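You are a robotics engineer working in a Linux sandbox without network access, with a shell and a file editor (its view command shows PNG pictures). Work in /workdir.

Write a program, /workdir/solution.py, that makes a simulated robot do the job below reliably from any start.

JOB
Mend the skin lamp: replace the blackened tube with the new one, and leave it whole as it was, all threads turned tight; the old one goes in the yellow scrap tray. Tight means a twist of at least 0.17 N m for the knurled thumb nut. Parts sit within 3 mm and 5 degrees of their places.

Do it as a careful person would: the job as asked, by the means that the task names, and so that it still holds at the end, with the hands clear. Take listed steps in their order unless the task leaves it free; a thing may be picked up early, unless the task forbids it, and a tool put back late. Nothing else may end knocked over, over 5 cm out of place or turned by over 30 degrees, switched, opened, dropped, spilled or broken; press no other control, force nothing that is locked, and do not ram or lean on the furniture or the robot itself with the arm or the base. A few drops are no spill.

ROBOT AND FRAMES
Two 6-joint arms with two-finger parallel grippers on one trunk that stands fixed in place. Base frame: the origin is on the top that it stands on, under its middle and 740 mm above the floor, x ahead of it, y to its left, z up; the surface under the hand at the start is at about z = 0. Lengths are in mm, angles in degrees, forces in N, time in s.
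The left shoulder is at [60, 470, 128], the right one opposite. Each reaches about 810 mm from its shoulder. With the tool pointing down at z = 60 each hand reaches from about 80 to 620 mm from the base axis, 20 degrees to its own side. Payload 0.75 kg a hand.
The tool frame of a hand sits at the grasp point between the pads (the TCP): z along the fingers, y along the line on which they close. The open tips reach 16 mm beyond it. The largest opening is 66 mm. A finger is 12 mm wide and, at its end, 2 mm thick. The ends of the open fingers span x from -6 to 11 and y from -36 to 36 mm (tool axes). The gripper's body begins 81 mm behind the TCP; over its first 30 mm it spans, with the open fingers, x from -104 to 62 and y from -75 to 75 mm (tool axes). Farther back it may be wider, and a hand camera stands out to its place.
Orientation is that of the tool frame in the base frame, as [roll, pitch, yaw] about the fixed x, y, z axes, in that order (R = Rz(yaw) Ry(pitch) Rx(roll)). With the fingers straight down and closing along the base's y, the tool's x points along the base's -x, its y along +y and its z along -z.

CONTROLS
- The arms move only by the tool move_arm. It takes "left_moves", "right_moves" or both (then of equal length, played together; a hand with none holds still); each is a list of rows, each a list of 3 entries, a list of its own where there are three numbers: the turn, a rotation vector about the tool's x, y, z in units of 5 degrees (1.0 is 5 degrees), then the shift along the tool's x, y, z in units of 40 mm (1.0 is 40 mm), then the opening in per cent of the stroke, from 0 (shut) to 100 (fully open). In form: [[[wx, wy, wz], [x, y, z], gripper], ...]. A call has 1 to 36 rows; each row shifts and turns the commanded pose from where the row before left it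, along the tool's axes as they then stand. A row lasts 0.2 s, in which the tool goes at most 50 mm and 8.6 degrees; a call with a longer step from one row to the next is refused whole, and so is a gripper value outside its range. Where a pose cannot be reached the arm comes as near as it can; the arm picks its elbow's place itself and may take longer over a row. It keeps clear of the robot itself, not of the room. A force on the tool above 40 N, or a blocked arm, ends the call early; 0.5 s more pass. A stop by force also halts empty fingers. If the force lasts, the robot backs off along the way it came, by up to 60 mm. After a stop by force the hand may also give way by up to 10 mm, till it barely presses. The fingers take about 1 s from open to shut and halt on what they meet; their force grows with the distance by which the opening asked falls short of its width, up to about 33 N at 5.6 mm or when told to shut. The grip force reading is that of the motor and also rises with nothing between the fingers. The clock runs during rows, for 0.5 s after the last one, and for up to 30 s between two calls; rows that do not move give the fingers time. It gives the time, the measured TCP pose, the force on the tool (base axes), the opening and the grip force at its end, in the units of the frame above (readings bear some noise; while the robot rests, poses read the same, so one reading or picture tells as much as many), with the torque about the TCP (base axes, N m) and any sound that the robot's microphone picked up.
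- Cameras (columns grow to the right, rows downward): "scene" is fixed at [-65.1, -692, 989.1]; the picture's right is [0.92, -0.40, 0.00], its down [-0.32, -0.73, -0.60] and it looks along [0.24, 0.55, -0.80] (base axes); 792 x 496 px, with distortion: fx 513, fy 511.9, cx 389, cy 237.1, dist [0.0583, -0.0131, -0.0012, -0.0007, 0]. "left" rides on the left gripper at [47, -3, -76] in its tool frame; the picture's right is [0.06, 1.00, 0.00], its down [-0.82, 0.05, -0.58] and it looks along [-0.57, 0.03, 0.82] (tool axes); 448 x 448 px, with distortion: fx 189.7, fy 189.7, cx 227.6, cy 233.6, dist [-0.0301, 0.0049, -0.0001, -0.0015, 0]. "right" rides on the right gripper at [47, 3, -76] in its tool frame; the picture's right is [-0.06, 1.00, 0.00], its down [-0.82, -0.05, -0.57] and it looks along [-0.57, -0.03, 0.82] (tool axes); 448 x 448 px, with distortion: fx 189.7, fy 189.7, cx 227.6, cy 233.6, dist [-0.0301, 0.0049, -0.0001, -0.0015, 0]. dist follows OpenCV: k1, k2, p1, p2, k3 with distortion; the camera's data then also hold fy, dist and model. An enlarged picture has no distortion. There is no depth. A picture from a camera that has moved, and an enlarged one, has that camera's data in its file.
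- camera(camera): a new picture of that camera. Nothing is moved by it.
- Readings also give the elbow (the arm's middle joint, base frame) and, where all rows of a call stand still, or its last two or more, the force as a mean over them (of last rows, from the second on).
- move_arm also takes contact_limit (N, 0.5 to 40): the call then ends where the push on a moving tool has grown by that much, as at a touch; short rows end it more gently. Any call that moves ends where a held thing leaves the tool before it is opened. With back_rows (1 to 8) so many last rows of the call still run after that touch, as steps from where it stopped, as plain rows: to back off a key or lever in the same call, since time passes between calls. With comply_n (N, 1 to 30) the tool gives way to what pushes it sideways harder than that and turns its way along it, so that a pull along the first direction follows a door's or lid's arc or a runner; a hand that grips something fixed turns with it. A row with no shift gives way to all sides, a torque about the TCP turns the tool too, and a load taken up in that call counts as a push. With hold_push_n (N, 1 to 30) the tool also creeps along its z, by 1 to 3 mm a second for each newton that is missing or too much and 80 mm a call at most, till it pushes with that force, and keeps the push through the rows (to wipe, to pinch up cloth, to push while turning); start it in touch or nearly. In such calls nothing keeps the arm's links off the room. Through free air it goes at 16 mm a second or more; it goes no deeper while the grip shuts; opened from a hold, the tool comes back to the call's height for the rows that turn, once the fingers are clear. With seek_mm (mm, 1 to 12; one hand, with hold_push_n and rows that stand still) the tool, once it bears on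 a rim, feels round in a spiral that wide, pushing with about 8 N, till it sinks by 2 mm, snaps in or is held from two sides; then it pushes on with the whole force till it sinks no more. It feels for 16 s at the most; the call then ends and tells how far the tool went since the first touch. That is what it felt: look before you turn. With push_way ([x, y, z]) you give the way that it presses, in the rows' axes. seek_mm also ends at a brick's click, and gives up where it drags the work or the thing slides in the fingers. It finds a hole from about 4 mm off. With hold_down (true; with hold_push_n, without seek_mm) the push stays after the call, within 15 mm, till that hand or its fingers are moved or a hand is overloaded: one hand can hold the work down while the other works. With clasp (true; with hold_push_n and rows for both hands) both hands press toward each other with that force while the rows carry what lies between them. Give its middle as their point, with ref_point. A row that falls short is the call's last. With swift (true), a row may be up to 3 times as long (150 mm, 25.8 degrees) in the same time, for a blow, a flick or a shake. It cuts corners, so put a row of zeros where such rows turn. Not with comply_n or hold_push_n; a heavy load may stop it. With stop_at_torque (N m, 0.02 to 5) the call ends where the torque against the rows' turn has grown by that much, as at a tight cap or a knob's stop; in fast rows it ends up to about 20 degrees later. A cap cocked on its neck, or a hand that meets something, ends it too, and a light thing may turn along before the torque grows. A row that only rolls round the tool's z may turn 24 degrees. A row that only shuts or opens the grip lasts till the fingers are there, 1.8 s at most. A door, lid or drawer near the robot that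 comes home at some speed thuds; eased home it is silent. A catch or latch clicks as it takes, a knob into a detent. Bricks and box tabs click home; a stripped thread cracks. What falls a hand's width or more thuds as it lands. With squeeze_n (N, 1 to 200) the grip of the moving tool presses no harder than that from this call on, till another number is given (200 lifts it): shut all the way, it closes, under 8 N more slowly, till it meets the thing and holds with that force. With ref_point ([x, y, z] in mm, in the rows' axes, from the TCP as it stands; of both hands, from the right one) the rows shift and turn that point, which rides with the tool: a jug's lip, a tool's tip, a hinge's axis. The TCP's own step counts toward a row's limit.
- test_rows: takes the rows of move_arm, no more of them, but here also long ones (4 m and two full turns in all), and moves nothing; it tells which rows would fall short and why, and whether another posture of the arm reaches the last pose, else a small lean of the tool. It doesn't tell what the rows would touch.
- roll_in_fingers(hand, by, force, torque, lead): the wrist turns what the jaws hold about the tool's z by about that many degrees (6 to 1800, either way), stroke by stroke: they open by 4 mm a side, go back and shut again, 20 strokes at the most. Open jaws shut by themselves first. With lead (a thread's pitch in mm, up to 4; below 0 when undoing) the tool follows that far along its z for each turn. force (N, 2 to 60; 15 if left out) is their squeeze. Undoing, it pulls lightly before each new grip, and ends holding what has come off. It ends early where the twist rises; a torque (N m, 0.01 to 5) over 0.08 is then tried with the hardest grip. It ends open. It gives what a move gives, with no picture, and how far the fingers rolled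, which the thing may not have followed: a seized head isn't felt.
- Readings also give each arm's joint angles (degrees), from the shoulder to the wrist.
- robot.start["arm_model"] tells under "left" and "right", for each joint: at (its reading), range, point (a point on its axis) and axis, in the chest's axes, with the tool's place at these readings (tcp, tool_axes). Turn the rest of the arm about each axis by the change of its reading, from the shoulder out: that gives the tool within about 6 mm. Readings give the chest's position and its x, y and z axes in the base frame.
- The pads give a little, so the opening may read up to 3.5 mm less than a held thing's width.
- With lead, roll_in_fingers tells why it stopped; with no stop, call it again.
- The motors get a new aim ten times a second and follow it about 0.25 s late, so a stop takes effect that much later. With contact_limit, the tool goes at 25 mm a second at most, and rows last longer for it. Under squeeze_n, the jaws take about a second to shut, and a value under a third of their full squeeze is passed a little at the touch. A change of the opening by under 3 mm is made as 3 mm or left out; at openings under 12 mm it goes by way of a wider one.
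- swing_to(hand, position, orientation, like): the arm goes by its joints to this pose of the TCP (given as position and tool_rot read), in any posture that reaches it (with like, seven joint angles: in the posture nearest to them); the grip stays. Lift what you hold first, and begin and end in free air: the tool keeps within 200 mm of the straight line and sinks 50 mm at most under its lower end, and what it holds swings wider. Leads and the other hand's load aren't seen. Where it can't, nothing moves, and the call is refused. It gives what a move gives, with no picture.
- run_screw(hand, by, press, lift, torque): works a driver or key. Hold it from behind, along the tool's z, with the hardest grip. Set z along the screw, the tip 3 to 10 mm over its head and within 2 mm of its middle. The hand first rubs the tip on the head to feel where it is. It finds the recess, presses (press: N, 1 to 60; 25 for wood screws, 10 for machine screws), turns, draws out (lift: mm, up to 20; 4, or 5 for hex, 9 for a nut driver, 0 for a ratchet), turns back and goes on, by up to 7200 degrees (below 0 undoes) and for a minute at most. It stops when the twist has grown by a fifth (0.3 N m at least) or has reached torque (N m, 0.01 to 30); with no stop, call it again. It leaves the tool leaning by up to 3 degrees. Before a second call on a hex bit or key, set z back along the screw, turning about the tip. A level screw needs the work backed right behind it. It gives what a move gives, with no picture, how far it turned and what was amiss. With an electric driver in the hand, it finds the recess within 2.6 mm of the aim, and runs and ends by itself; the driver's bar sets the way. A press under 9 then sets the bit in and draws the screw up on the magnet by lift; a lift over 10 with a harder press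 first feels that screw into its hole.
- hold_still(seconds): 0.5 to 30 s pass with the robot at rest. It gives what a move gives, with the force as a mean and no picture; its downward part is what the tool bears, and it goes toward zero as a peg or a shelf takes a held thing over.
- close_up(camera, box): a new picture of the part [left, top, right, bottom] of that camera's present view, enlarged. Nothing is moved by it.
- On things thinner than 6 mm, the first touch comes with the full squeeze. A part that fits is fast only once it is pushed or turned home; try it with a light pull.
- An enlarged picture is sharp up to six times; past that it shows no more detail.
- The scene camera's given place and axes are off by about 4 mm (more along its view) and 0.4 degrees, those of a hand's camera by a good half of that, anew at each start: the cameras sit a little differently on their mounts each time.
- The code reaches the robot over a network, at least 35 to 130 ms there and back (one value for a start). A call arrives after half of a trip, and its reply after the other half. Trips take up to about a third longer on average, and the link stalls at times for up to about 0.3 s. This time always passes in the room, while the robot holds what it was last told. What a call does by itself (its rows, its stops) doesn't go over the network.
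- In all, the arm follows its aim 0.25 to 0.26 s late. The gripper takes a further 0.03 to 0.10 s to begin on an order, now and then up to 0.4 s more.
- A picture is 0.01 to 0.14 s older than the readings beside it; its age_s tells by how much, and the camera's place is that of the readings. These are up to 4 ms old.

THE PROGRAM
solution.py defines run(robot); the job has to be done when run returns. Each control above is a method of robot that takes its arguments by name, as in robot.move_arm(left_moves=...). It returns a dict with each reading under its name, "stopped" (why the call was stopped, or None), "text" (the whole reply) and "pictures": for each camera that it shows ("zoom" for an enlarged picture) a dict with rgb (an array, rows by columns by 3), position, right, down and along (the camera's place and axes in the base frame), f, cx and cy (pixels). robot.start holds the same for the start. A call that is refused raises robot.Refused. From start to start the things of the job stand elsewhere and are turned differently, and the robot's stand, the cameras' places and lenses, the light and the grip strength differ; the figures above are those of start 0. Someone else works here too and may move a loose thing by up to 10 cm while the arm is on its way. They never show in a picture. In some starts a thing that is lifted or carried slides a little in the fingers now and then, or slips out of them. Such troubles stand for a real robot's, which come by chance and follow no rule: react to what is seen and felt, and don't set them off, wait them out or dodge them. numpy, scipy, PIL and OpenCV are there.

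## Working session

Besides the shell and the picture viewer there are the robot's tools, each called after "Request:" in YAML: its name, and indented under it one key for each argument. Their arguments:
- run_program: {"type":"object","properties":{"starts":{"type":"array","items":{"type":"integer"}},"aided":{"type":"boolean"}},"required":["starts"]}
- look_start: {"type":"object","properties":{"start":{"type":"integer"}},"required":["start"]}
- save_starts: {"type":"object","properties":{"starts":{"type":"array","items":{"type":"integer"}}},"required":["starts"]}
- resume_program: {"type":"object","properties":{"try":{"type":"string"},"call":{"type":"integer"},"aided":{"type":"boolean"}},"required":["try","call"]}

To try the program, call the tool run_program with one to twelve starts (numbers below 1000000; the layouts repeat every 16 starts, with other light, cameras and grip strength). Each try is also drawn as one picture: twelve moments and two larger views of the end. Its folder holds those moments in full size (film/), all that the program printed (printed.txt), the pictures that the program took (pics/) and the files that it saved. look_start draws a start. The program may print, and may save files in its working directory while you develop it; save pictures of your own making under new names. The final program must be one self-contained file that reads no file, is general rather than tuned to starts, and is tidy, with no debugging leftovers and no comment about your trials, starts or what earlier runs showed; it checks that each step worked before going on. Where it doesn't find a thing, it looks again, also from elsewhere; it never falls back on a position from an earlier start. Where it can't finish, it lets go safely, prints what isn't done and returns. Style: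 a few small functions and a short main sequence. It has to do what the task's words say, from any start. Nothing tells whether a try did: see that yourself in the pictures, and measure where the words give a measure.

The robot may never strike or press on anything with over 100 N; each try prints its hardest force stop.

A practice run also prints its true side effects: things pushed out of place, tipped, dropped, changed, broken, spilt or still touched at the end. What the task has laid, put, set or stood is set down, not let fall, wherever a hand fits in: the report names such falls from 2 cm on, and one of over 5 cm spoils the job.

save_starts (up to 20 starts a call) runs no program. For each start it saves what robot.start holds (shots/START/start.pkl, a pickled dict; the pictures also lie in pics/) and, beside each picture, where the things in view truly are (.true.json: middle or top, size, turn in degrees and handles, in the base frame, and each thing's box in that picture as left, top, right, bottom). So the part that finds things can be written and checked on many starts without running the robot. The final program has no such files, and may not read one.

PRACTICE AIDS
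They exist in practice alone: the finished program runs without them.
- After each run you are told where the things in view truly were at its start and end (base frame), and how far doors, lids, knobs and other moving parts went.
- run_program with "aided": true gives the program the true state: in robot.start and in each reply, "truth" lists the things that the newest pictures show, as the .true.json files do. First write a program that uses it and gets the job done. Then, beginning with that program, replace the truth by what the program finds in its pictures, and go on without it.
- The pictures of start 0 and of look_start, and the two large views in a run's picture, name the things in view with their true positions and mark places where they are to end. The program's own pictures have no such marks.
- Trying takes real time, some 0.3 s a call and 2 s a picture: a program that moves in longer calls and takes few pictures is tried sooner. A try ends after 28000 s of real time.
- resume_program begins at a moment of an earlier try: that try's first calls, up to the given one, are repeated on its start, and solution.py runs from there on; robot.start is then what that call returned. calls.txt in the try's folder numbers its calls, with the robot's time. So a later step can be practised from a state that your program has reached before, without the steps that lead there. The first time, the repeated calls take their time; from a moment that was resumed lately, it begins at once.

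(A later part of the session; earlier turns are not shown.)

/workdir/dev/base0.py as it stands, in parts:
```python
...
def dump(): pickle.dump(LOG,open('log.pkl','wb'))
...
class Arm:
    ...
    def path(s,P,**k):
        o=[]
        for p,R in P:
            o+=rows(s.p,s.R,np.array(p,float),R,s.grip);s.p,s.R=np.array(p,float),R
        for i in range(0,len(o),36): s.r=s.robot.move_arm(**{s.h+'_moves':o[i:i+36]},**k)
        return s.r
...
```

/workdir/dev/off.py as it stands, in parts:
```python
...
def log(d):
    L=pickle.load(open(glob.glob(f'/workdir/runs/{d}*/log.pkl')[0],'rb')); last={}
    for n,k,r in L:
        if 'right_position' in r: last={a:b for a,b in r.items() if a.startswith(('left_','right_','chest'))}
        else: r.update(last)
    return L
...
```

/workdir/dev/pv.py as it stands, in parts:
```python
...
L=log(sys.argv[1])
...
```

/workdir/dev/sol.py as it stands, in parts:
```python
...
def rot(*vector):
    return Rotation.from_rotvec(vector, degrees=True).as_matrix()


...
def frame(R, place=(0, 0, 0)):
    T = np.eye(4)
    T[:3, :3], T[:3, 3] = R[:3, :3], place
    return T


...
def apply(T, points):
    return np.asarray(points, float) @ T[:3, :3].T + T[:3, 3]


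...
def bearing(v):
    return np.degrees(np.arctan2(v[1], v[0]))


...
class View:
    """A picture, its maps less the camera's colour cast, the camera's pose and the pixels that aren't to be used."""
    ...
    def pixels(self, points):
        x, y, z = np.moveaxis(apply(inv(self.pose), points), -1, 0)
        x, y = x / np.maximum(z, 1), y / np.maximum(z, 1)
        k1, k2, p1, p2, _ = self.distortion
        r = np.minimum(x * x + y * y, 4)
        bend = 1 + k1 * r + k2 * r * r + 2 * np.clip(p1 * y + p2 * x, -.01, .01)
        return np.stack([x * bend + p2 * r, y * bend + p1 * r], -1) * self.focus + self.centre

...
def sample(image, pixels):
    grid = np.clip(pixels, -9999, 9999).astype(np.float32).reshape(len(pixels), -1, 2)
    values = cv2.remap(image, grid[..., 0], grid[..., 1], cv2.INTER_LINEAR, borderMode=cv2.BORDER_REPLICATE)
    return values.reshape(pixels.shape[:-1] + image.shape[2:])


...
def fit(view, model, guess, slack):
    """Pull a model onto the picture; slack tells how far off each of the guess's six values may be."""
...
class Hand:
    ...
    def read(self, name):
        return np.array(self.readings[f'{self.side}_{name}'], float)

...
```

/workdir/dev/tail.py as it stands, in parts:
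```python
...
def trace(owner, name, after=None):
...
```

```bash
cd /workdir && cat src/c_job.py
```

```text
# ---------------------------------------------------------------- the job

STUDS, SEATS = (87, -87), (50, -50)  # along and across the lamp
NUT_WIDTH, NUT_HEIGHT, TUBE_WIDTH, HOOD_WIDTH = 24, 16, 16, 48
PAD = 3  # the middle of the fingertips, along the tool's x
STROKE, THREAD = 270, 2170  # degrees
FIRM_TWIST, LEAST_TWIST = .36, .28  # N m as read, with the wrist's friction in them
CELL, TRIES = 3, 8


def map_table(view, place, height=0):
    """Points round a place, which of them are in view, and which show bare table."""
    points = plane(place, 70, CELL, height)
    pixels, near = view.pixels(points), norm(points[..., :2] - place[:2], axis=2) < 120
    light, warm = (blur(sample(view.maps[name], pixels), 1) for name in ('light', 'warm'))
    shown, smooth = sample(view.blind, pixels) == 0, np.hypot(*np.gradient(light)) < .06
    return points, shown, shown & smooth & (abs(warm - np.median(warm[near])) < .05)


def free_spot(hand, wishes, half_size):
    """The middle of a bare patch of table, as near as can be to one of the wishes."""
    patch = np.ones(2 * np.array(half_size) // CELL + 1, np.uint8)
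    for wish in np.array(wishes):
        points, _, bare = map_table(hand.look_down(wish), wish)
        out = norm(points[..., :2] - hand.foot, axis=2)
        free = (cv2.erode(bare.astype(np.uint8), patch, borderValue=0) > 0) & (out > 220) & (out < WORKING_REACH - 30)
        if free.any():
            return frame(rot(0, 0, 90), min(points[free], key=lambda point: norm(point[:2] - wish[:2])))
    raise Trouble('there is no bare patch of table')


def find_clearing(hand):
    return free_spot(hand, hand.foot + [(240, -270), (360, -250), (330, -100), (80, -270)], (100, 125))


def crowded_side(view, place):
    """The bearing from a nut's place toward what stands closest round it."""
    points, shown, bare = map_table(view, place, place[2] + 12)
    ways = (points - place)[shown & ~bare][:, :2]
    distances = norm(ways, axis=1)
    return bearing((ways[distances > 26] / distances[distances > 26, None] ** 4).sum(0))


def turn_toward(hand, thing, heading, period):
    """Turn the thing's frame by whole periods, as near to the heading as the wrist can follow."""
    poses = [thing.pose @ frame(rot(0, 0, turn)) for turn in range(0, 360, period)]
    thing.pose = min((pose for pose in poses if abs(hand.wrist(pose)) < 158),
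                     key=lambda pose: abs(wrap(bearing(pose[:3, 0]) - heading)))


def is_upside_down(hand, nut):
    """Set the fingertips on the nut's head and feel for a boss between them."""
    goal = hand.line_up(nut, down(0, (PAD, 0, 26)), 18, .8)
    hand.jaws(19)
    hand.lower(goal)
    hand.jaws(0)
    width = hand.read('width')
    hand.release()
    if width > 18:
        raise Trouble('the fingertips missed the top of the nut')
    return width > 8


def move_nut(hand, nut, spot, leans, turn=0):
    """Carry the nut to the spot; where the hand's lean changes on the way, the nut is tipped over."""
    before, after = (down(0, 9 * Z, lean) @ shift(-PAD, 0, -10) for lean in leans)
    hand.reach(hand.line_up(nut, before, 50, 1.5), NUT_WIDTH + 14, 3)
    hand.jaws(0)
    hand.take(nut, NUT_HEIGHT if hand.read('width') < 19 else NUT_WIDTH)
    hand.set_down(frame(rot(0, 0, hand.azimuth(spot) + turn), spot[:3, 3]) @ after @ hand.held, 50 if turn else 100)


class Job:
    """The steps; each of them can be begun anew after a trouble."""

    def __init__(self, robot):
        readings = dict(robot.start)
        self.hands = self.left, self.right = Hand(robot, 'left', readings), Hand(robot, 'right', readings)
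        self.troubles = Trouble, robot.Refused
        self.lamp = Thing('lamp', cover_edges, 60, .55)
        self.cover = Thing('cover', cover_edges, 60, .55, -22)
        self.tray = Thing('tray', tray_edges, 35, .6)
        self.new_tube = Thing('new tube', tube_edges, 50, .65, 10)
        self.old_tube = Thing('old tube', old_tube_edges, 45, .52, 10)
        self.nuts = {stud: Nut() for stud in STUDS}
        self.lamp.is_level = self.tray.is_level = True
        self.on_stud, self.tries = set(STUDS), 0
        self.seat = self.spot = self.clearing = None

    def attempt(self, step, *args):
        for self.tries in range(TRIES):
            try:
                step(*args)
                return True
            except self.troubles as trouble:
                print(f'{step.__name__}: {trouble}')
            for hand in self.hands:
                with suppress(*self.troubles):
                    hand.back_off()
                    if hand is self.left and hand.load is not self.old_tube:
                        hand.stand_back()
        return False

    def clear_hands(self):
        for hand in self.hands:
            hand.stand_back()

    def survey(self):
        hand, lamp = self.right, self.lamp
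        for each in self.hands:
            each.look_down(each.foot * (1, 1.25 + .05 * self.tries) + (240, 0))
            each.calibrate()
        self.clearing = find_clearing(hand)
        hand.line_up(lamp, down(0, (-8 * self.tries, 0, 130)), 0, 10)
        view = hand.sight(lamp)
        ends = [[(along, seat + side, 34) for along in (-52, -46, -40) for side in (-4, 0, 4)] for seat in SEATS]
        light = sample(view.maps['light'], view.pixels(apply(lamp.pose, ends))).mean(1)
        if np.ptp(light) < .25:
            raise Trouble('neither tube looks blackened')
        self.seat = SEATS[light.argmin()]

    # Nuts

    def facing(self, stud):
        """The heading on the lamp at which the camera sees the cover from above the stud."""
        return self.right.wrist(self.lamp.pose @ down(0, (stud, 0, 0))) - 155 if stud > 0 else 0

    def straddle_nut(self, stud, ahead=0, height=66):
        """See that the nut is on its stud and bring the fingers down beside it; tells its height over the cover."""
        hand, lamp, nut = self.right, self.lamp, self.nuts[stud]
        goal = hand.line_up(lamp, down(self.facing(stud), (stud + ahead, 0, height)), 24)
        nut.pose = lamp.pose @ shift(stud, 0, 48)
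        seen = nut.locate(hand.view(), nut.pose, 3)
        if seen is None or norm(gap(seen, nut.pose)[:2]) > 5:
            self.on_stud.discard(stud)
            nut.is_lost = True
            raise Trouble("the nut isn't on its stud")
        hand.reach(goal, NUT_WIDTH + 10)
        return seen[2, 3] - 45

    def stroke(self, angle, **options):
        """Take a new grip on the nut and turn it, above 0 to tighten; tells how far it went."""
        hand, start = self.right, -np.sign(angle) * STROKE / 2
        hand.ease()
        hand.jaws(NUT_WIDTH + 10)
        hand.roll(start - hand.read('joint angles')[6], np.clip(hand.pose[2, 3] - 66, -1.8, 1.8))
        hand.grip(NUT_WIDTH)
        hand.roll(angle, angle / 360, **options)
        return hand.read('joint angles')[6] - start

    def undo_nut(self, stud):
        hand, lamp, nut = self.right, self.lamp, self.nuts[stud]
        self.straddle_nut(stud)
        self.stroke(-30, step=5, hold_push_n=10)
        for _ in range(THREAD // STROKE + 1):
            self.stroke(-STROKE)
        nut.pose, nut.is_lost = frame(lamp.pose, apply(hand.pose, (0, 0, 16))), False
        hand.jaws(NUT_WIDTH + 10)
        hand.face(nut.pose @ down(self.facing(stud)))
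        hand.take(nut, NUT_WIDTH)
        gripped = hand.pose
        hand.rise(25, step=4)
        hand.sight(lamp)
        if (hand.pose @ hand.held)[2, 3] < 55:
            hand.lower(gripped)
            hand.release()
            raise Trouble('the nut is still on its thread')

    def spot_nut(self, hand, place, stud, least_knurl):
        """Look down on the place for a nut that stands on the cover, or stands or lies on the table."""
        lamp = self.lamp.locate(hand.look_down(place), self.lamp.pose, self.lamp.roam, 90, 1.25)
        lamp = self.lamp.pose if lamp is None else lamp
        view = hand.view([135, 30, 315, 210])
        view.hide(np.r_[ring(62, 0, 12)[0], ring(62, 40, 12)[0]])  # the trunk's foot
        for nut, height, (x, y) in ((Nut(), 45, (62, 62)), (Nut(), 0, (100, 76)), (LyingNut(least_knurl), 0, (0, 0))):
            view.hide(apply(lamp, corners((x, y, 45), (-x, -y, height))))
            nut.twins = [apply(lamp, -stud * X) if -stud in self.on_stud else self.nuts[-stud].pose[:3, 3]]
            pose = nut.locate(view, frame(rot(0, 0, 90), (*place, height)), 170, 0, 1)
            if pose is not None and ((abs(inv(lamp) @ pose)[:2, 3] < (100, 76)).all() if height else pose[0, 3] < 400):
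                if norm((inv(lamp) @ pose)[:2, 3] - (stud, 0)) < 6:
                    self.on_stud.add(stud)
                    raise Trouble('the nut is on its stud after all')
                hand.note(nut, level(pose, pose[2, 3]))
                return nut
            for each in self.on_stud:
                view.hide(apply(lamp, ring(13, 63, 8)[0] + each * X))

    def find_nut(self, stud):
        """Search for a lost nut; gives it as it stands or lies, and the side on which it is crowded."""
        for hand, least_knurl in ((self.right, .72), (self.right, .57), (self.left, .57)):
            self.clear_hands()
            for place in hand.lookouts(self.nuts[stud]):
                found = self.spot_nut(hand, place, stud, least_knurl)
                if found:
                    self.nuts[stud].pose = found.pose
                    return found, crowded_side(hand.view(), found.pose[:3, 3])
        raise Trouble("the nut can't be found")

    def stand_up_nut(self, stud):
        """Bring a lost nut to the clearing, and tip it over there till it stands on its boss."""
        left, right, nut = self.left, self.right, self.nuts[stud]
        for _ in range(9):
            found, crowded = self.find_nut(stud)
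            stands, is_clear = isinstance(found, Nut), norm(gap(found.pose, self.clearing)[:2]) < 60
            hand, other = (right, left) if right.reaches(found) else (left, right)
            other.stand_back()
            if is_clear:
                turn_toward(hand, found, 90, 5 if stands else 180)
                if stands and not is_upside_down(hand, found):
                    return hand.note(nut, found.pose)
                move_nut(hand, found, self.clearing, (-32, 50), 68)
            else:
                turn_toward(hand, found, crowded + (0, 0, 0, 50, -50, 0, 90, -90)[self.tries], 5 if stands else 90)
                move_nut(hand, found, self.clearing if hand is right else self.nut_spot(left, max(STUDS)), (18, 18))
            nut.pose = found.pose
        raise Trouble("the nut doesn't come to stand on its boss")

    def nut_spot(self, hand, stud):
        return free_spot(hand, apply(self.lamp.pose, [(1.75 * stud, -55, 0), (stud, -130, 0)]), (36, 36))

    def pick_nut(self, stud):
        """Take up a loose nut with the fingertips on the table, so that they end level with its boss."""
        hand, nut = self.right, self.nuts[stud]
        if hand.load:
            hand.set_down(hand.load.pose)
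        if nut.is_lost or self.tries > 1:
            self.stand_up_nut(stud)
        nut.pose = level(nut.pose, nut.pose[2, 3])
        hand.reach(hand.line_up(nut, down(0, (PAD, 0, 17)), 27, .8), NUT_WIDTH + 10, 12)
        nut.pose[2, 3] = hand.pose[2, 3] - 16
        hand.take(nut, NUT_WIDTH)

    def take_off_nut(self, stud):
        hand, nut = self.right, self.nuts[stud]
        if hand.load is not nut:
            self.spot = self.nut_spot(hand, stud)
            self.undo_nut(stud) if stud in self.on_stud else self.pick_nut(stud)
        hand.set_down(self.spot, 82)
        self.on_stud.discard(stud)
        hand.sight(nut)

    def put_on_nut(self, stud):
        """Try light touches round the aim till the nut drops over the stud; rubbing would tilt it."""
        hand = self.right
        self.pick_nut(stud)
        self.on_stud.add(stud)  # the first place to look, should it slip out
        for x, y, _ in np.r_[np.zeros((2, 3)), ring(1.1, 0, 3)[0], -ring(1.1, 0, 3)[0]]:
            aim = frame(rot(0, 0, self.facing(stud)), (stud, 0, 51)) @ shift(x + .4, y, 0)
            goal = hand.line_up(self.lamp, aim, 8, .6, 95)
            if hand.lower(goal) < 2.2:
                return hand.release()
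            hand.rise(15, step=5)
        raise Trouble("the nut doesn't go onto its stud")

    def run_down_nut(self, stud):
        if self.right.load or stud not in self.on_stud:
            self.put_on_nut(stud)
        self.straddle_nut(stud)
        to_go = THREAD - 80 - self.stroke(STROKE, step=16, stop_at_torque=.15, hold_push_n=5)
        for _ in range(THREAD // STROKE + 2):
            if to_go > 15:
                to_go -= self.stroke(min(to_go, STROKE), step=16, stop_at_torque=.15)
        self.right.release()

    def tighten_nut(self, stud):
        hand, twists = self.right, []
        if self.straddle_nut(stud, PAD, 68) > 3.5:
            hand.release()
            self.take_off_nut(stud)
            self.run_down_nut(stud)
            raise Trouble("the nut hadn't taken its thread")
        hand.face(self.lamp.pose @ down(0, (stud, 0, 0)))
        hand.grip(NUT_WIDTH)
        while len(twists) < 36 and sum(twist > .2 for twist in twists) < 10 and sum(twists[-2:]) < 2 * FIRM_TWIST:
            hand.roll(4, ref_point=[PAD, 0, 0])
            twists.append(hand.read('moment')[2])
        hand.release()
        if sum(twists[-2:]) < 2 * FIRM_TWIST and np.mean(twists[-6:]) < LEAST_TWIST:
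            raise Trouble("the nut isn't tight yet")

    # Cover

    def pick_cover(self):
        hand = self.right
        hand.reach(hand.line_up(self.cover, down(0, (PAD, 0, 65)), 25, height=HIGH_CARRY), OPEN)
        hand.take(self.cover, HOOD_WIDTH)
        hand.rise(60, step=4)

    def take_off_cover(self):
        hand = self.right
        if not hand.load:
            self.clearing = find_clearing(hand)
            if self.cover.pose is None:
                hand.note(self.cover, self.lamp.pose)
            self.pick_cover()
        hand.set_down(self.clearing @ shift(0, 0, -22), HIGH_CARRY)
        hand.sight(self.cover)
        self.lamp.model = body_edges

    def put_on_cover(self):
        hand, lamp = self.right, self.lamp
        if hand.load:  # it hides the lamp
            self.take_off_cover()
            hand.find(lamp)
        self.pick_cover()
        lens = Thing('lens', lens_edges, 40, .3, slack=(8, 8, 1, .05, .05, 3))
        hand.note(lens, lamp.pose)
        goal = hand.line_up(lens, np.eye(4), 26, .6, HIGH_CARRY)
        if hand.lower(goal) > 3:
            hand.push(10)
        if hand.pose[2, 3] - goal[2, 3] > 3:
            hand.push(10, seek_mm=4)
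        if hand.pose[2, 3] - goal[2, 3] > 3:
            raise Trouble("the cover doesn't go over the studs")
        hand.release()
        hand.sight(self.cover)
        if abs(self.cover.pose[2, 3] - lens.pose[2, 3]) > 4:
            raise Trouble("the cover doesn't sit on the lamp")
        lamp.model, lamp.pose = cover_edges, level(self.cover.pose, 0)

    # Tubes

    def find_tube(self, hand, tube):
        tube.twins = [apply(self.lamp.pose, (0, -self.seat, 30))]
        hand.find(tube)

    def pick_tube(self, hand, tube):
        """Take up a loose tube where no packing lies beside it, leaning away from what it may lie against."""
        turn_toward(hand, tube, hand.azimuth(tube.pose) / 2, 180)
        hand.line_up(tube, down(0), 80, 5)
        view = hand.sight(tube)
        places, wish = np.arange(-32, 33, 4), (0, 0, 24, -24)[self.tries % 4]
        prints = [[(along + x, y, -4) for x in (-10, -5, 0, 5, 10) for y in (-22, -15, 15, 22)] for along in places]
        cardboard = (sample(view.maps['warm'], view.pixels(apply(tube.pose, prints))) > .15).mean(1)
        along = places[(cardboard + .003 * abs(places - wish)).argmin()]
        is_far = tube.pose[0, 3] > 330
        wall = X if is_far else unit(gap(self.lamp.pose, tube.pose)[:3])
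        lean, height, spare = (30, 12, 5) if self.tries in (2, 4, 5, 7) else (12 * is_far, 8, 14)
        tube.pose = tube.pose @ frame(rot(lean * wall @ tube.pose[:3, 1], 0, 0))
        hand.reach(hand.line_up(tube, down(0, (along + PAD, 0, height)), 35), TUBE_WIDTH + spare, 3)
        hand.take(tube, TUBE_WIDTH)
        hand.rise(40, step=5)

    def pull_out_tube(self):
        """The right hand holds the lamp down while the left one pulls."""
        left, right, lamp = self.left, self.right, self.lamp
        if 'pop' in left.heard:
            return
        left.find(self.tray)
        grip = down(180, (40, self.seat, 30), 16) @ shift(-PAD, 0, -8)
        left.line_up(lamp, shift(70, 0, 90) @ grip, 0, 10)
        prop = down(-165, (-78, .42 * self.seat, 14), -7) @ shift(-PAD, 0, -16)
        right.reach(right.line_up(lamp, prop, 50, 1.5, 130), 0, 12)
        left.reach(left.line_up(lamp, grip, 30), TUBE_WIDTH + 14)
        for force in (10, 18, 22):
            right.push(force)
        left.note(self.old_tube, lamp.pose @ shift(0, self.seat, 30))
        left.take(self.old_tube, TUBE_WIDTH)
        gripped = left.pose
        for _ in range(20):
            left.rise(4, step=3)
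            if 'pop' in left.heard:
                return
        left.lower(gripped)
        left.release()
        raise Trouble("the old tube doesn't come out")

    def is_scrapped(self):
        return (abs(inv(self.tray.pose) @ self.old_tube.pose)[:3, 3] < (12 + 3 * self.tries, 45, 22)).all()

    def hand_over_tube(self):
        """The right hand brings the old tube within the left one's reach."""
        hand, tube = self.right, self.old_tube
        self.clear_hands()
        spot = free_spot(hand, apply(self.lamp.pose, [(115, -125, 0)]), (24, 80)) @ shift(0, 0, 8)
        self.find_tube(hand, tube)
        self.pick_tube(hand, tube)
        hand.set_down(spot)
        hand.stand_back()

    def scrap_tube(self):
        hand, tube = self.left, self.old_tube
        self.right.back_off()
        if not hand.load:
            self.clear_hands()
            self.find_tube(hand, tube)
            if self.is_scrapped():
                return
            if not hand.reaches(tube):
                self.hand_over_tube()
                self.find_tube(hand, tube)
            self.pick_tube(hand, tube)
        hand.rise(30)
        end = 0 if abs(hand.wrist(self.tray.pose @ inv(hand.held))) < 90 else 180
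        goal = hand.line_up(self.tray, frame(rot(0, 0, end), 12 * Z), 45, 2)
        if hand.lower(goal) > 12:
            raise Trouble("the old tube doesn't reach the tray's floor")
        hand.release()
        hand.sight(tube)
        if not self.is_scrapped():
            raise Trouble("the old tube doesn't lie in the tray")

    def put_in_tube(self):
        hand = self.right
        if not hand.load:
            self.find_tube(hand, self.new_tube)
            self.pick_tube(hand, self.new_tube)
        goal = hand.line_up(self.lamp, shift(0, self.seat, 30), 22, .7)
        hand.heard = ''
        if hand.lower(goal) < 4:
            for force in (12, 18, 24, 30):
                if 'snap' not in hand.heard:
                    hand.push(force)
        if 'snap' not in hand.heard:
            raise Trouble("the new tube doesn't snap in")
        hand.release()

    def sight_lamp(self):
        self.right.line_up(self.lamp, down(0, (PAD, 0, 100)), 0, 5)


def plan(job):
    return [(job.survey,), *[(job.take_off_nut, stud) for stud in STUDS], (job.take_off_cover,),
            (job.pull_out_tube,), (job.scrap_tube,), (job.clear_hands,), (job.put_in_tube,), (job.sight_lamp,),
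            (job.put_on_cover,), *[(step, stud) for stud in STUDS for step in (job.run_down_nut, job.tighten_nut)]]


def run(robot):
    job = Job(robot)
    steps = plan(job)
    while steps and job.attempt(*steps[0]):
        del steps[0]
    job.attempt(job.clear_hands)
    print('Not done: ' + ', '.join(step.__name__ for step, *_ in steps) if steps else 'The lamp is mended.')
```

```bash
cd /workdir && cat mk.sh dev/tail.py dev/x2.py dev/x3.py dev/off.py dev/tv.sh dev/tr.sh dev/pv.py dev/ed.py; ls; ls dev
```

```text
#!/bin/bash
cd /workdir; cat src/a_vision.py src/b_hand.py src/c_job.py > dev/sol.py
if [ "$1" = final ]; then cp dev/sol.py solution.py; else cat dev/sol.py dev/tail.py $1 > solution.py; fi
python -c "import solution" && wc -l dev/sol.py; rm -rf __pycache__


# ================= development wrapper =================
import re, time, pickle, traceback, sys
np.set_printoptions(precision=2, suppress=True, linewidth=220)
LOG, OUT, VIEWS = [], [], []
def say(*a): OUT.append(' '.join(str(x) for x in a))
class Logged:
    def __init__(s, r): s.r = r; s.start = r.start; s.Refused = r.Refused; LOG.append(('start', {}, r.start))
    def __getattr__(s, n):
        f = getattr(s.r, n)
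        def g(**k):
            o = f(**k); LOG.append((n, k, o))
            if n == 'move_arm':
                sd = 'left' if 'left_moves' in k else 'right'; fr = sys._getframe(2); names = []
                while fr and len(names) < 3:
                    if fr.f_code.co_name != 'wrapped': names.append(fr.f_code.co_name)
                    fr = fr.f_back
                extra = [l for l in o['text'].split('\n') if not l.startswith(('left_', 'right_', 'chest', 'clock', 'stop')) and 'allow a turn' not in l]
                say(f'  #{len(LOG)-1}', o['clock'], sd[0], '<'.join(names), o[sd + '_position'], 'J', o[sd + '_joint angles'][6], 'F', o[sd + '_contact_force'], 'Mz', o[sd + '_moment'][2], 'w', o[sd + '_width'], {a: b for a, b in k.items() if 'moves' not in a} or '', re.sub(r'stopped in (row \d+) .*?: (.{30}).*', r'\1 \2', o['stopped'] or ''), extra or '')
            return o
        return g
KEY = {'lamp': 'body', 'lens': 'body', 'old tube': 'blackened', 'lying nut': 'nut'}
def truths(name):
    t = LOG[-1][2].get('truth') or []
    return [(o['centre'], o['yaw'], o.get('tilt')) for o in t if KEY.get(name, name) in o['name'] and 'centre' in o]
def trace(owner, name, after=None):
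    f = getattr(owner, name)
    def wrapped(*a, **k):
        if not after: say(f'== {name}', [x for x in a[1:] if isinstance(x, (int, float))], f'#{len(LOG)-1}')
        r = f(*a, **k)
        if after: after(r, *a, **k)
        return r
    wrapped.__name__, wrapped.__doc__ = f.__name__, f.__doc__
    setattr(owner, name, wrapped)
FITS = []
def _keep(f):
    def fits(*a): FITS[:] = f(*a); return list(FITS)
    return fits
for _c in (Thing, Nut, LyingNut): _c.fits = _keep(_c.fits)
def p6(T): return np.r_[T[:3, 3], np.degrees(T[2, :2]), bearing(T[:3, 0])].round(1).tolist()
def located(r, thing, view, guess, radius, *a):
    F = sorted(FITS, key=lambda f: -f.count); VIEWS.append((len(LOG) - 1, thing.name, getattr(thing.model, '__name__', ''), view.pose, guess, r, np.packbits(view.blind)))
    say(f'  @{len(LOG)-1}', thing.name, radius, None if r is None else p6(r), [(int(f.count), round(float(f.share), 2)) for f in F if f is F[0] or norm(gap(f.pose, F[0].pose)) > 3][:2], truths(thing.name))
trace(Thing, 'locate', located)
trace(Hand, 'lower', lambda r, h, *a, **k: say('  short', round(r, 1), gap(h.pose, a[0])))
trace(Hand, 'line_up', lambda r, h, t, o, hover, *a, **k: say('  lined', t.name, gap(h.pose, shift(0, 0, hover) @ r), 'tilt', h.tilt, 'sag', round(h.sag, 1), 'held', p6(h.held)))
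for _n, _f in list(vars(Job).items()):
    if callable(_f) and not _n.startswith('_') and _n not in ('facing', 'stroke', 'attempt'): trace(Job, _n)
_init = Trouble.__init__
def _trouble(s, *a): _init(s, *a); say('!! TROUBLE', a, f'#{len(LOG)-1}')
Trouble.__init__ = _trouble
STATES = []
_attempt = Job.attempt
def _snap(job):
    def th(t): return {k: (v.__name__ if k == 'model' else v) for k, v in vars(t).items()}
    things = dict(lamp=job.lamp, cover=job.cover, tray=job.tray, new_tube=job.new_tube, old_tube=job.old_tube, a=job.nuts[87], b=job.nuts[-87])
    return things, dict(things={k: th(t) for k, t in things.items()}, job={k: getattr(job, k) for k in ('on_stud', 'seat', 'spot', 'clearing')},
        hands=[{k: ([n for n, t in things.items() if t is h.load] if k == 'load' else getattr(h, k)) for k in ('tilt', 'sag', 'cast', 'opening', 'eye', 'load', 'held', 'heard')} for h in job.hands])
def attempt(job, step, *a):
    STATES.append((len(LOG) - 1, step.__name__, a, pickle.dumps(_snap(job)[1]))); return _attempt(job, step, *a)
Job.attempt = attempt
def restore(robot, folder, call):
    now = robot.start; robot.start = dict(pickle.load(open(f'/workdir/runs/{folder}/log.pkl', 'rb'))[0][2])
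    job = Job(robot); job.left.readings.update([r for n, k, r in pickle.load(open(f'/workdir/runs/{folder}/log.pkl', 'rb'))[:call + 1] if 'right_position' in r][-1])
    c, name, a, st = [s for s in pickle.load(open(f'/workdir/runs/{folder}/states.pkl', 'rb')) if s[0] <= call][-1]; st = pickle.loads(st); things = _snap(job)[0]
    for k, t in things.items(): t.pose, t.is_lost = st['things'][k]['pose'], st['things'][k]['is_lost']
    job.lamp.model = globals()[st['things']['lamp']['model']]; vars(job).update(st['job'])
    for h, d in zip(job.hands, st['hands']): vars(h).update(d); h.load = things[d['load'][0]] if d['load'] else None
    steps = plan(job); i = [(s[0].__name__, s[1:]) for s in steps].index((name, a))
    return job, steps[i:]
_run = run
def run(robot):
    t = time.time()
    try: _run(Logged(robot))
    except Exception as e: say(traceback.format_exc()); print('EXC', repr(e)[:150], [f.name for f in traceback.extract_tb(e.__traceback__) if f.name not in ('wrapped', 'run')])
    finally:
        print('calls', len(LOG) - 1, 'real', round(time.time() - t))
        pickle.dump(STATES, open('states.pkl', 'wb')); pickle.dump(LOG, open('log.pkl', 'wb')); pickle.dump(VIEWS, open('views.pkl', 'wb')); open('trace.txt', 'w').write('\n'.join(OUT) + '\n')
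_run0 = _run
def _run(robot):
    rng = np.random.default_rng(int(robot.start['pictures']['scene']['rgb'].sum()))
    plans = [['far'], ['old tube'], ['nut'], ['nut', 'old tube'], ['nut', 'nut'], ['old tube', 'new tube']]
    todo = plans[rng.integers(len(plans))]; print('drops', todo)
    travel = Hand.travel
    def slipping(hand, goal, height=100):
        name = hand.load and hand.load.name
        if name == 'nut' and 'far' in todo:
            todo.remove('far'); P = hand.pose; travel(hand, frame(P, (rng.uniform(80, 150), 78, 80)), 82); hand.go(frame(P, (*hand.pose[:2, 3] + (0, 12), 42)))
        elif name in todo:
            todo.remove(name); P = hand.pose; part = rng.uniform(.1, .95)
            travel(hand, frame(P, (*(P[:2, 3] + part * (goal - P)[:2, 3]), max(height, P[2, 3]))), height)
        else:
            return travel(hand, goal, height)
        say('DROP', name); hand.opening = 45; hand.roll(0); hand.rise(25); hand.opening = 0; hand.roll(0)
    Hand.travel = slipping
    _run0(robot)
def _run(robot):
    job, steps = restore(robot, '028_start102', 32)
    hand = job.right; hand.opening = 34; hand.tilt = np.array([-.73, -.67, 0]); hand.sag = -9.2
    goal = hand.pose; goal[2, 3] = 66
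    def show(t): print(t, hand.read('position'), hand.read('contact_force'), hand.read('joint angles'))
    for limit in (12, 14, 17, 20, 24):
        hand.go(goal, step=2.5, contact_limit=limit); show(limit)
    for k in range(2):
        hand.rise(20); hand.settle(shift(0, 0, 24) @ goal, 1); show('hover')
        hand.jaws(40); hand.jaws(34)
        hand.go(shift(0, 0, 15) @ goal, step=2.5); show('stop')
        hand.roll(0)
        for limit in (3, 6, 8, 10, 12, 14, 17, 20):
            s = hand.go(goal, step=2.5, contact_limit=limit); show((limit, s))
            if not s: break
import numpy as np, cv2, json, pickle, glob
from scipy.spatial.transform import Rotation as Rot
np.set_printoptions(precision=2,suppress=True,linewidth=180)
def loadpic(n):
    d=json.load(open(n.replace('.png','.json'))); d={k:(np.array(v) if isinstance(v,list) else v) for k,v in d.items()}; d['rgb']=cv2.imread(n)[:,:,::-1].copy(); return d
def proj(p,X):
    R=np.array([p['right'],p['down'],p['along']]); c=(np.asarray(X,float)-p['position'])@R.T
    x=c[...,0]/c[...,2]; y=c[...,1]/c[...,2]
    if 'dist' in p:
        k1,k2,p1,p2,k3=p['dist']; r=x*x+y*y; s=1+k1*r+k2*r*r+k3*r**3
        x,y=x*s+2*p1*x*y+p2*(r+2*x*x), y*s+p1*(r+2*y*y)+2*p2*x*y
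    return np.stack([x*p['f']+p['cx'],y*p.get('fy',p['f'])+p['cy']],-1)
def ortho(p,x0,x1,y0,y1,z,s=4,grid=10):
    # columns: y ; rows: x
    ys=np.arange(y0,y1,1/s); xs=np.arange(x0,x1,1/s)
    Y,X=np.meshgrid(ys,xs); uv=proj(p,np.stack([X,Y,np.full_like(X,z)],-1)).astype(np.float32)
    im=cv2.remap(p['rgb'][:,:,::-1].copy(),uv[...,0],uv[...,1],cv2.INTER_LINEAR)
    return im
def log(d):
    L=pickle.load(open(glob.glob(f'/workdir/runs/{d}*/log.pkl')[0],'rb')); last={}
    for n,k,r in L:
        if 'right_position' in r: last={a:b for a,b in r.items() if a.startswith(('left_','right_','chest'))}
        else: r.update(last)
    return L
def sheet(ims,n,name,w=None):
    if w: ims=[cv2.resize(i,(w,int(i.shape[0]*w/i.shape[1])),interpolation=cv2.INTER_AREA) for i in ims]
    H=max(i.shape[0] for i in ims);W=max(i.shape[1] for i in ims)
    o=np.zeros((H*((len(ims)+n-1)//n),W*n,3),np.uint8)
    for k,i in enumerate(ims): o[k//n*H:k//n*H+i.shape[0],k%n*W:k%n*W+i.shape[1]]=i
    cv2.imwrite('/workdir/v/'+name+'.png',o)
#!/bin/bash
# tv.sh run from to [width]
awk -v a=$2 -v b=$3 '{ if (match($0,/[#@][0-9]+/)) n=substr($0,RSTART+1,RLENGTH-1)+0; if (n>=a && n<=b) print }' /workdir/runs/$1/trace.txt | grep -vE "go<settle|roll<jaws<(line_up|stroke|reach|release)|roll<stroke|rise<ease|nut_heading" | sed -E "s/\.0([],)])/\1/g; s/\{'contact_limit': ([0-9]+)\}/L\1/; s/the force on the tool changed/T/; s/ Mz [-0-9.]+//; s/^  (#[0-9]+) [0-9.]+/\1/; s/held \[0, 0, 0, 0, 0, 0\]//; s/tilt \[[^]]*\]//; s/, /,/g; s/  +/ /g; /travel|rise/s/ J .* w / w /" | cut -c1-${4:-150}
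#!/bin/bash
# context before each trouble: tr.sh run pattern lines width
grep -vE "go<settle|roll<jaws<(line_up|stroke|reach)|rise<ease|nut_heading" /workdir/runs/$1/trace.txt | grep -B${3:-3} -E "^!! .*$2" | sed -E "s/\.0([],)])/\1/g; s/\{'contact_limit': ([0-9]+)\}/L\1/; s/the force on the tool changed/T/; s/ Mz [-0-9.]+//; s/, /,/g; s/  +/ /g; s/tilt.*held/held/" | cut -c1-${4:-150}
import sys; sys.path.insert(0,'/workdir/dev')
from off import *
L=log(sys.argv[1])
if len(sys.argv)==2: print([(i,n[:2],k['camera'][0]) for i,(n,k,r) in enumerate(L) if 'camera' in k])
else:
    ims=[]
    for i in map(int,sys.argv[3:]):
        im=list(L[i][2]['pictures'].values())[0]['rgb'][:,:,::-1]; im=(255*(im/255.)**.75).astype(np.uint8).copy(); cv2.putText(im,str(i),(5,20),0,.7,(0,0,255),2); ims.append(im)
    sheet(ims,int(sys.argv[2]),'a')
def edit(path, *pairs):
    path = '/workdir/' + path; s = open(path).read()
    for a, b in zip(pairs[::2], pairs[1::2]):
        assert s.count(a) == 1, (s.count(a), a)
        s = s.replace(a, b)
    open(path, 'w').write(s)

def between(path,a,b,new):
    path='/workdir/'+path; s=open(path).read(); i=s.index(a); j=s.index(b,i); open(path,'w').write(s[:i]+new+s[j:])
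dev
mk.sh
pics
runs
shots
solution.py
src
src_v2
start0
v
base0.py
cal.pkl
cal.py
drift.py
dv.py
e.py
e0.py
ed.py
harness.py
lib1.py
lying.pkl
nutt.py
o2.py
off.py
pecks.py
pv.py
sol.py
src_v1
t1.py
t10.py
t11.py
t12.py
t13.py
t14.py
t15.py
t16.py
t17.py
t18.py
t19.py
t2.py
t20.py
t21.py
t3.py
t4.py
t5.py
t6.py
t7.py
t8.py
t9.py
tail.py
tr.sh
tv.sh
vis0.py
x1.py
x2.py
x3.py
```

```bash
cd /workdir && ls runs | tail -45 | tr '\n' ' '; echo; for r in runs/02[5-8]_* runs/030_*; do c=$(grep -cE "@[0-9]+ (old|new) tube 300" $r/trace.txt); [ $c -gt 1 ] && echo $r $c; done; grep -E "@[0-9]+ old tube 300|TROUBLE|^==" runs/030_start102/trace.txt | cut -c1-170 | awk '!s[$1$2]++' | head -50
```

```text
025_start33 025_start36 025_start37 025_start38 025_start39 025_start40 025_start41 025_start43 026_start33 026_start37 026_start43 026_start48 026_start49 026_start50 026_start51 026_start52 027_start33 027_start37 027_start41 027_start51 027_start52 027_start53 027_start54 027_start55 028_start100 028_start101 028_start102 028_start103 028_start104 028_start105 028_start106 028_start107 028_start108 028_start109 028_start110 028_start111 029_start102 030_start100 030_start102 030_start33 030_start37 030_start41 030_start52 030_start53 030_start55 
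runs/025_start36 2
runs/025_start37 2
runs/025_start38 4
runs/025_start39 4
runs/025_start40 4
runs/025_start41 4
runs/025_start43 4
runs/026_start33 12
runs/026_start37 50
runs/026_start48 5
runs/026_start49 4
runs/026_start50 4
runs/026_start51 4
runs/026_start52 4
runs/027_start37 74
runs/027_start41 3
runs/027_start51 3
runs/027_start52 112
runs/027_start54 3
runs/027_start55 13
runs/028_start103 3
runs/028_start104 3
runs/028_start105 3
runs/028_start106 3
runs/028_start108 3
runs/028_start109 3
runs/028_start110 3
runs/028_start111 3
runs/030_start100 5
runs/030_start102 721
runs/030_start33 5
runs/030_start37 37
runs/030_start53 14
== survey [] #0
== take_off_nut [87] #23
== nut_spot [87] #23
== undo_nut [87] #25
== straddle_nut [87] #25
!! TROUBLE ('the nut slipped out of the fingers',) #87
== pick_nut [87] #103
== stand_up_nut [87] #103
== find_nut [87] #103
== clear_hands [] #103
== spot_nut [87, 0.72] #105
== take_off_cover [] #359
== pick_cover [] #361
== pull_out_tube [] #382
== scrap_tube [] #421
== find_tube [] #436
  @438 old tube 300 None [(40, 0.38), (35, 0.34)] [([179.0, -115.0, 34.0], -94.0, 57)]
  @440 old tube 300 None [(43, 0.41), (37, 0.36)] [([179.0, -115.0, 34.0], -94.0, 57)]
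  @442 old tube 300 None [(44, 0.42), (34, 0.33)] [([179.0, -115.0, 34.0], -94.0, 57)]
  @444 old tube 300 None [(39, 0.38), (33, 0.32)] [([179.0, -115.0, 34.0], -94.0, 57)]
  @446 old tube 300 None [(22, 0.21), (21, 0.2)] [([179.0, -115.0, 34.0], -94.0, 57)]
  @448 old tube 300 None [(35, 0.34), (32, 0.31)] [([179.0, -115.0, 34.0], -94.0, 57)]
  @450 old tube 300 None [(38, 0.37), (35, 0.34)] [([179.0, -115.0, 34.0], -94.0, 57)]
  @452 old tube 300 None [(39, 0.38), (26, 0.25)] [([179.0, -115.0, 34.0], -94.0, 57)]
  @454 old tube 300 None [(40, 0.38), (38, 0.37)] [([179.0, -115.0, 34.0], -94.0, 57)]
  @456 old tube 300 None [(41, 0.39), (38, 0.37)] [([179.0, -115.0, 34.0], -94.0, 57)]
  @458 old tube 300 None [(51, 0.49), (39, 0.38)] [([179.0, -115.0, 34.0], -94.0, 57)]
  @460 old tube 300 None [(49, 0.47), (39, 0.38)] [([179.0, -115.0, 34.0], -94.0, 57)]
  @462 old tube 300 None [(47, 0.45), (38, 0.37)] [([179.0, -115.0, 34.0], -94.0, 57)]
  @464 old tube 300 None [(22, 0.21), (18, 0.17)] [([179.0, -115.0, 34.0], -94.0, 57)]
  @466 old tube 300 None [(36, 0.35), (32, 0.31)] [([179.0, -115.0, 34.0], -94.0, 57)]
  @468 old tube 300 None [(32, 0.31), (31, 0.3)] [([179.0, -115.0, 34.0], -94.0, 57)]
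  @470 old tube 300 None [(33, 0.32), (31, 0.3)] [([179.0, -115.0, 34.0], -94.0, 57)]
  @472 old tube 300 None [(34, 0.33), (33, 0.32)] [([179.0, -115.0, 34.0], -94.0, 57)]
  @474 old tube 300 None [(38, 0.37), (37, 0.36)] [([179.0, -115.0, 34.0], -94.0, 57)]
  @476 old tube 300 None [(38, 0.37), (36, 0.35)] [([179.0, -115.0, 34.0], -94.0, 57)]
  @478 old tube 300 None [(40, 0.38), (29, 0.28)] [([179.0, -115.0, 34.0], -94.0, 57)]
  @480 old tube 300 None [(41, 0.39), (34, 0.33)] [([179.0, -115.0, 34.0], -94.0, 57)]
  @482 old tube 300 None [(29, 0.28), (20, 0.19)] [([179.0, -115.0, 34.0], -94.0, 57)]
  @484 old tube 300 None [(32, 0.31), (30, 0.33)] [([179.0, -115.0, 34.0], -94.0, 57)]
  @486 old tube 300 None [(35, 0.34), (32, 0.31)] [([179.0, -115.0, 34.0], -94.0, 57)]
  @488 old tube 300 None [(36, 0.35), (25, 0.24)] [([179.0, -115.0, 34.0], -94.0, 57)]
  @490 old tube 300 None [(36, 0.35), (34, 0.33)] [([179.0, -115.0, 34.0], -94.0, 57)]
  @495 old tube 300 None [(38, 0.37), (36, 0.35)] [([179.0, -115.0, 34.0], -94.0, 57)]
  @497 old tube 300 None [(46, 0.44), (32, 0.31)] [([179.0, -115.0, 34.0], -94.0, 57)]
  @499 old tube 300 None [(42, 0.4), (26, 0.25)] [([179.0, -115.0, 34.0], -94.0, 57)]
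  @501 old tube 300 None [(39, 0.38), (38, 0.37)] [([179.0, -115.0, 34.0], -94.0, 57)]
  @503 old tube 300 None [(20, 0.19), (20, 0.19)] [([179.0, -115.0, 34.0], -94.0, 57)]
  @505 old tube 300 None [(40, 0.45), (39, 0.38)] [([179.0, -115.0, 34.0], -94.0, 57)]
  @507 old tube 300 None [(37, 0.36), (31, 0.3)] [([179.0, -115.0, 34.0], -94.0, 57)]
```

```bash
cd /workdir && python dev/pv.py 030_start102 3 438 442 458 && python - <<'E'
import sys; sys.path.insert(0,'dev')
from off import *
import pickle,glob,os
# collect a data set of tube-search views with truth
D=[]
for r in sorted(glob.glob('runs/02[5-8]_*')+glob.glob('runs/030_*')):
    if not os.path.exists(r+'/views.pkl'): continue
    V=pickle.load(open(r+'/views.pkl','rb')); L=None; seen=set()
    tr=open(r+'/trace.txt').read()
    for v in V:
        if 'tube' in v[1] and f'@{v[0]} {v[1]} 300' in tr and v[0] not in seen and len(seen)<14:
            seen.add(v[0]); L=L or pickle.load(open(r+'/log.pkl','rb'))
            rep=L[v[0]][2]; side=L[v[0]][1]['camera']
            t=[(o['centre'],o['yaw']) for o in rep.get('truth') or [] if ('blackened' if 'old' in v[1] else 'new tube') in o['name'] and 'centre' in o]
            st=pickle.loads(pickle.load(open(r+'/states.pkl','rb'))[1][3]) if os.path.exists(r+'/states.pkl') else None
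            cast=st['hands'][side=='right']['cast'] if st else 0
            D.append(dict(run=r[5:],call=v[0],name=v[1],pic=rep['pictures'][side],pose=v[3],guess=v[4],res=v[5],blind=v[6],truth=t,cast=cast,aided='truth' in rep))
pickle.dump(D,open('dev/tubes.pkl','wb')); print(len(D))
from collections import Counter
print(Counter((d['run'],d['name'],str(d['truth'])) for d in D if d['name']=='old tube'))
E
```

```text
Traceback (most recent call last):
  File "<stdin>", line 16, in <module>
KeyError: 'cast'
```

View /workdir/v/a.png

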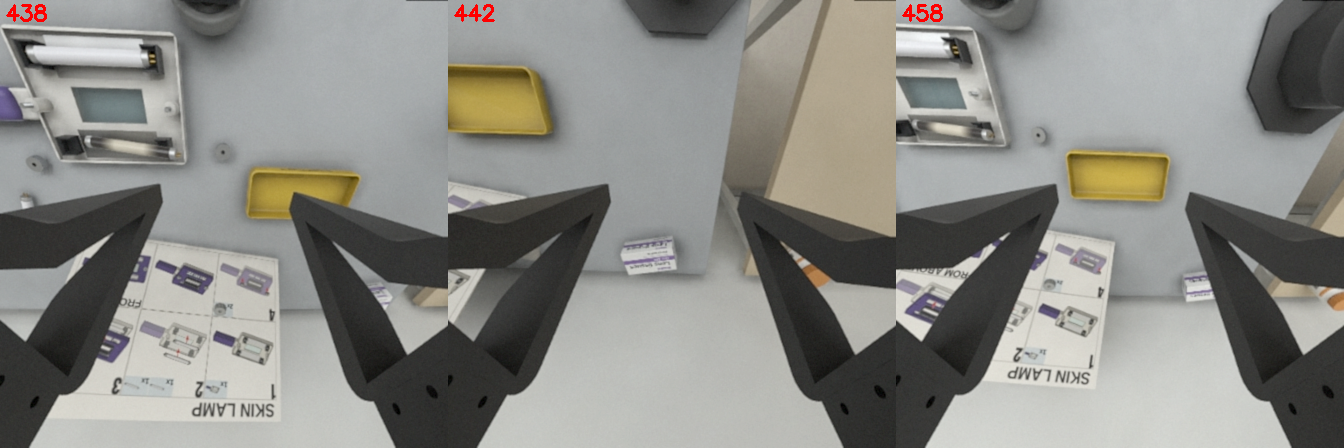

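```bash
cd /workdir && python - <<'E'
import sys; sys.path.insert(0,'dev')
from off import *
import pickle,glob,os
D=[]
for r in sorted(glob.glob('runs/02[5-8]_*')+glob.glob('runs/030_*')):
    if not os.path.exists(r+'/views.pkl'): continue
    V=pickle.load(open(r+'/views.pkl','rb')); L=None; seen={'old tube':set(),'new tube':set()}
    tr=open(r+'/trace.txt').read()
    for v in V:
        if 'tube' in v[1] and f'@{v[0]} {v[1]} 300' in tr and v[0] not in seen[v[1]] and len(seen[v[1]])<(18 if 'old' in v[1] else 4):
            seen[v[1]].add(v[0]); L=L or pickle.load(open(r+'/log.pkl','rb'))
            rep=L[v[0]][2]; side=L[v[0]][1]['camera']
            t=[(o['centre'],o['yaw']) for o in rep.get('truth') or [] if ('blackened' if 'old' in v[1] else 'new tube') in o['name'] and 'centre' in o]
            first=[x for n,k,x in L if n=='camera' and k['camera']==side][0]['pictures'][side]['rgb'][:200].astype(float)
            cast=np.median((first[...,1]-first[...,2])/(first[...,1]+first[...,2]+12))
            D.append(dict(run=r[5:],call=v[0],name=v[1],pic=rep['pictures'][side],pose=v[3],guess=v[4],res=v[5],blind=v[6],truth=t,cast=cast,aided='truth' in rep))
pickle.dump(D,open('dev/tubes.pkl','wb')); print(len(D))
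from collections import Counter
for k,c in Counter((d['run'],d['aided'],str(d['truth'])) for d in D if d['name']=='old tube').items(): print(k,c)
print(Counter((d['aided'],len(d['truth'])) for d in D if d['name']=='new tube'))
E
```

```text
187
('025_start36', True, '[([259.0, 161.0, 12.0], -88.0)]') 1
('025_start37', True, '[([252.0, 160.0, 12.0], -90.0)]') 1
('025_start38', True, '[([256.0, 157.0, 12.0], -91.0)]') 1
('025_start39', True, '[([255.0, 161.0, 12.0], -88.0)]') 1
('025_start40', True, '[([254.0, 161.0, 12.0], -89.0)]') 1
('025_start41', True, '[([257.0, 161.0, 12.0], -89.0)]') 1
('025_start43', True, '[([256.0, 162.0, 12.0], -89.0)]') 1
('026_start33', True, '[([177.0, -139.0, 30.0], -89.0)]') 7
('026_start37', True, '[([362.0, -145.0, 8.0], -102.0)]') 18
('026_start48', True, '[([214.0, 0.0, 22.0], -90.0)]') 1
('026_start49', True, '[([248.0, 147.0, 12.0], -88.0)]') 1
('026_start51', True, '[([255.0, 138.0, 20.0], -90.0)]') 1
('027_start37', True, '[([346.0, -163.0, 8.0], -113.0)]') 18
('027_start52', True, '[([241.0, 121.0, 25.0], -90.0)]') 18
('027_start55', True, '[([356.0, 5.0, 8.0], -74.0)]') 13
('030_start102', True, '[([179.0, -115.0, 34.0], -94.0)]') 18
('030_start37', True, '[([361.0, -152.0, 8.0], -102.0)]') 8
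('030_start37', True, '[([257.0, -24.0, 8.0], -88.0)]') 2
('030_start37', True, '[([260.0, -24.0, 8.0], -88.0)]') 2
('030_start37', True, '[([254.0, -26.0, 8.0], -89.0)]') 1
('030_start37', True, '[([253.0, -26.0, 8.0], -89.0)]') 1
('030_start53', True, '[([373.0, -8.0, 8.0], -86.0)]') 4
('030_start53', True, '[([370.0, -9.0, 8.0], -88.0)]') 4
('030_start53', True, '[([373.0, -4.0, 8.0], -88.0)]') 2
('030_start53', True, '[([376.0, -1.0, 8.0], -88.0)]') 4
Counter({(True, 1): 38, (False, 0): 19})
```

```bash
cd /workdir && cat > dev/t22.py <<'E'
import sys; sys.path.insert(0,'/workdir/dev')
from sol import *
import pickle, time
np.set_printoptions(precision=1,suppress=True,linewidth=200)
D=pickle.load(open('/workdir/dev/tubes.pkl','rb'))
def mk(d):
    v=View(d['pic'],d['cast']); v.pose=d['pose']; v.blind=np.unpackbits(d['blind']).reshape(v.blind.shape); return v
def p6(T): return np.r_[T[:3, 3], np.degrees(T[2, 0]), bearing(T[:3, 0])].round(0).astype(int).tolist()
def prof(v,T):
    xs=(-67,-50,-10,10,50,67)
    pts=[[(x+dx,0,0) for dx in (-4,0,4)] for x in xs]
    return np.median(sample(v.maps['light'],v.pixels(apply(T,pts))),axis=1)
if __name__=='__main__':
  for d in D:
    if d['run']=='030_start102' and d['name']=='old tube' and d['call']<462:
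        v=mk(d); c,yaw=d['truth'][0]
        F=[fit(v,old_tube_edges,frame(rot(0,0,yaw)@rot(0,s,0),np.array(c)+(dx,dy,0)),(20,20,8,4,4,5)) for s in (0,5,10) for dx in (-8,0,8) for dy in (-8,0,8)]
        f=max(F,key=lambda f:f.count); print(d['call'],d['pose'][:3,3],f.count,round(f.share,2),p6(f.pose),prof(v,f.pose))
E
python dev/t22.py
```

```text
438 [110.8   6.6 333.3] 63 0.61 [178, -123, 26, -6, -93] [4.7 4.7 5.3 5.3 4.3 5.1]
440 [123.9 155.  389.9] 50 0.48 [180, -127, 32, -9, -93] [4.3 4.4 5.2 5.2 4.4 4.2]
442 [257.7 470.2 390.7] 0 0.0 [171, -123, 34, 0, -94] [5.1 5.1 5.1 5.1 5.1 5.1]
444 [255.6 219.  390.1] 24 0.65 [200, -114, 33, -5, -90] [4.9 4.3 4.2 4.1 3.9 3.7]
446 [219.1 713.7 393. ] 0 0.0 [171, -123, 34, 0, -94] [4.9 4.6 4.3 4.3 4.3 4.3]
448 [397.5 571.9 391.9] 0 0.0 [171, -123, 34, 0, -94] [4.8 4.8 4.8 4.8 4.8 4.8]
450 [220.2  44.1 342.7] 57 0.55 [178, -129, 28, -7, -92] [4.4 4.1 5.2 5.2 4.1 4.7]
452 [159.4 327.1 391.6] 0 0.0 [171, -123, 34, 0, -94] [4.7 4.6 4.6 4.7 4.8 4.8]
454 [109.    9.2 340.1] 53 0.51 [165, -116, 35, -4, -93] [4.8 3.8 4.3 4.3 4.3 4.4]
456 [107.5   5.6 342.3] 56 0.54 [178, -122, 27, -7, -94] [4.8 4.6 5.4 5.3 4.4 5.2]
458 [129.  154.6 389.9] 52 0.5 [180, -127, 33, -9, -93] [4.6 4.6 5.4 5.3 4.5 4.4]
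460 [252.7 474.2 388.1] 0 0.0 [171, -123, 34, 0, -94] [5.1 5.1 5.1 5.1 5.1 5.1]
```

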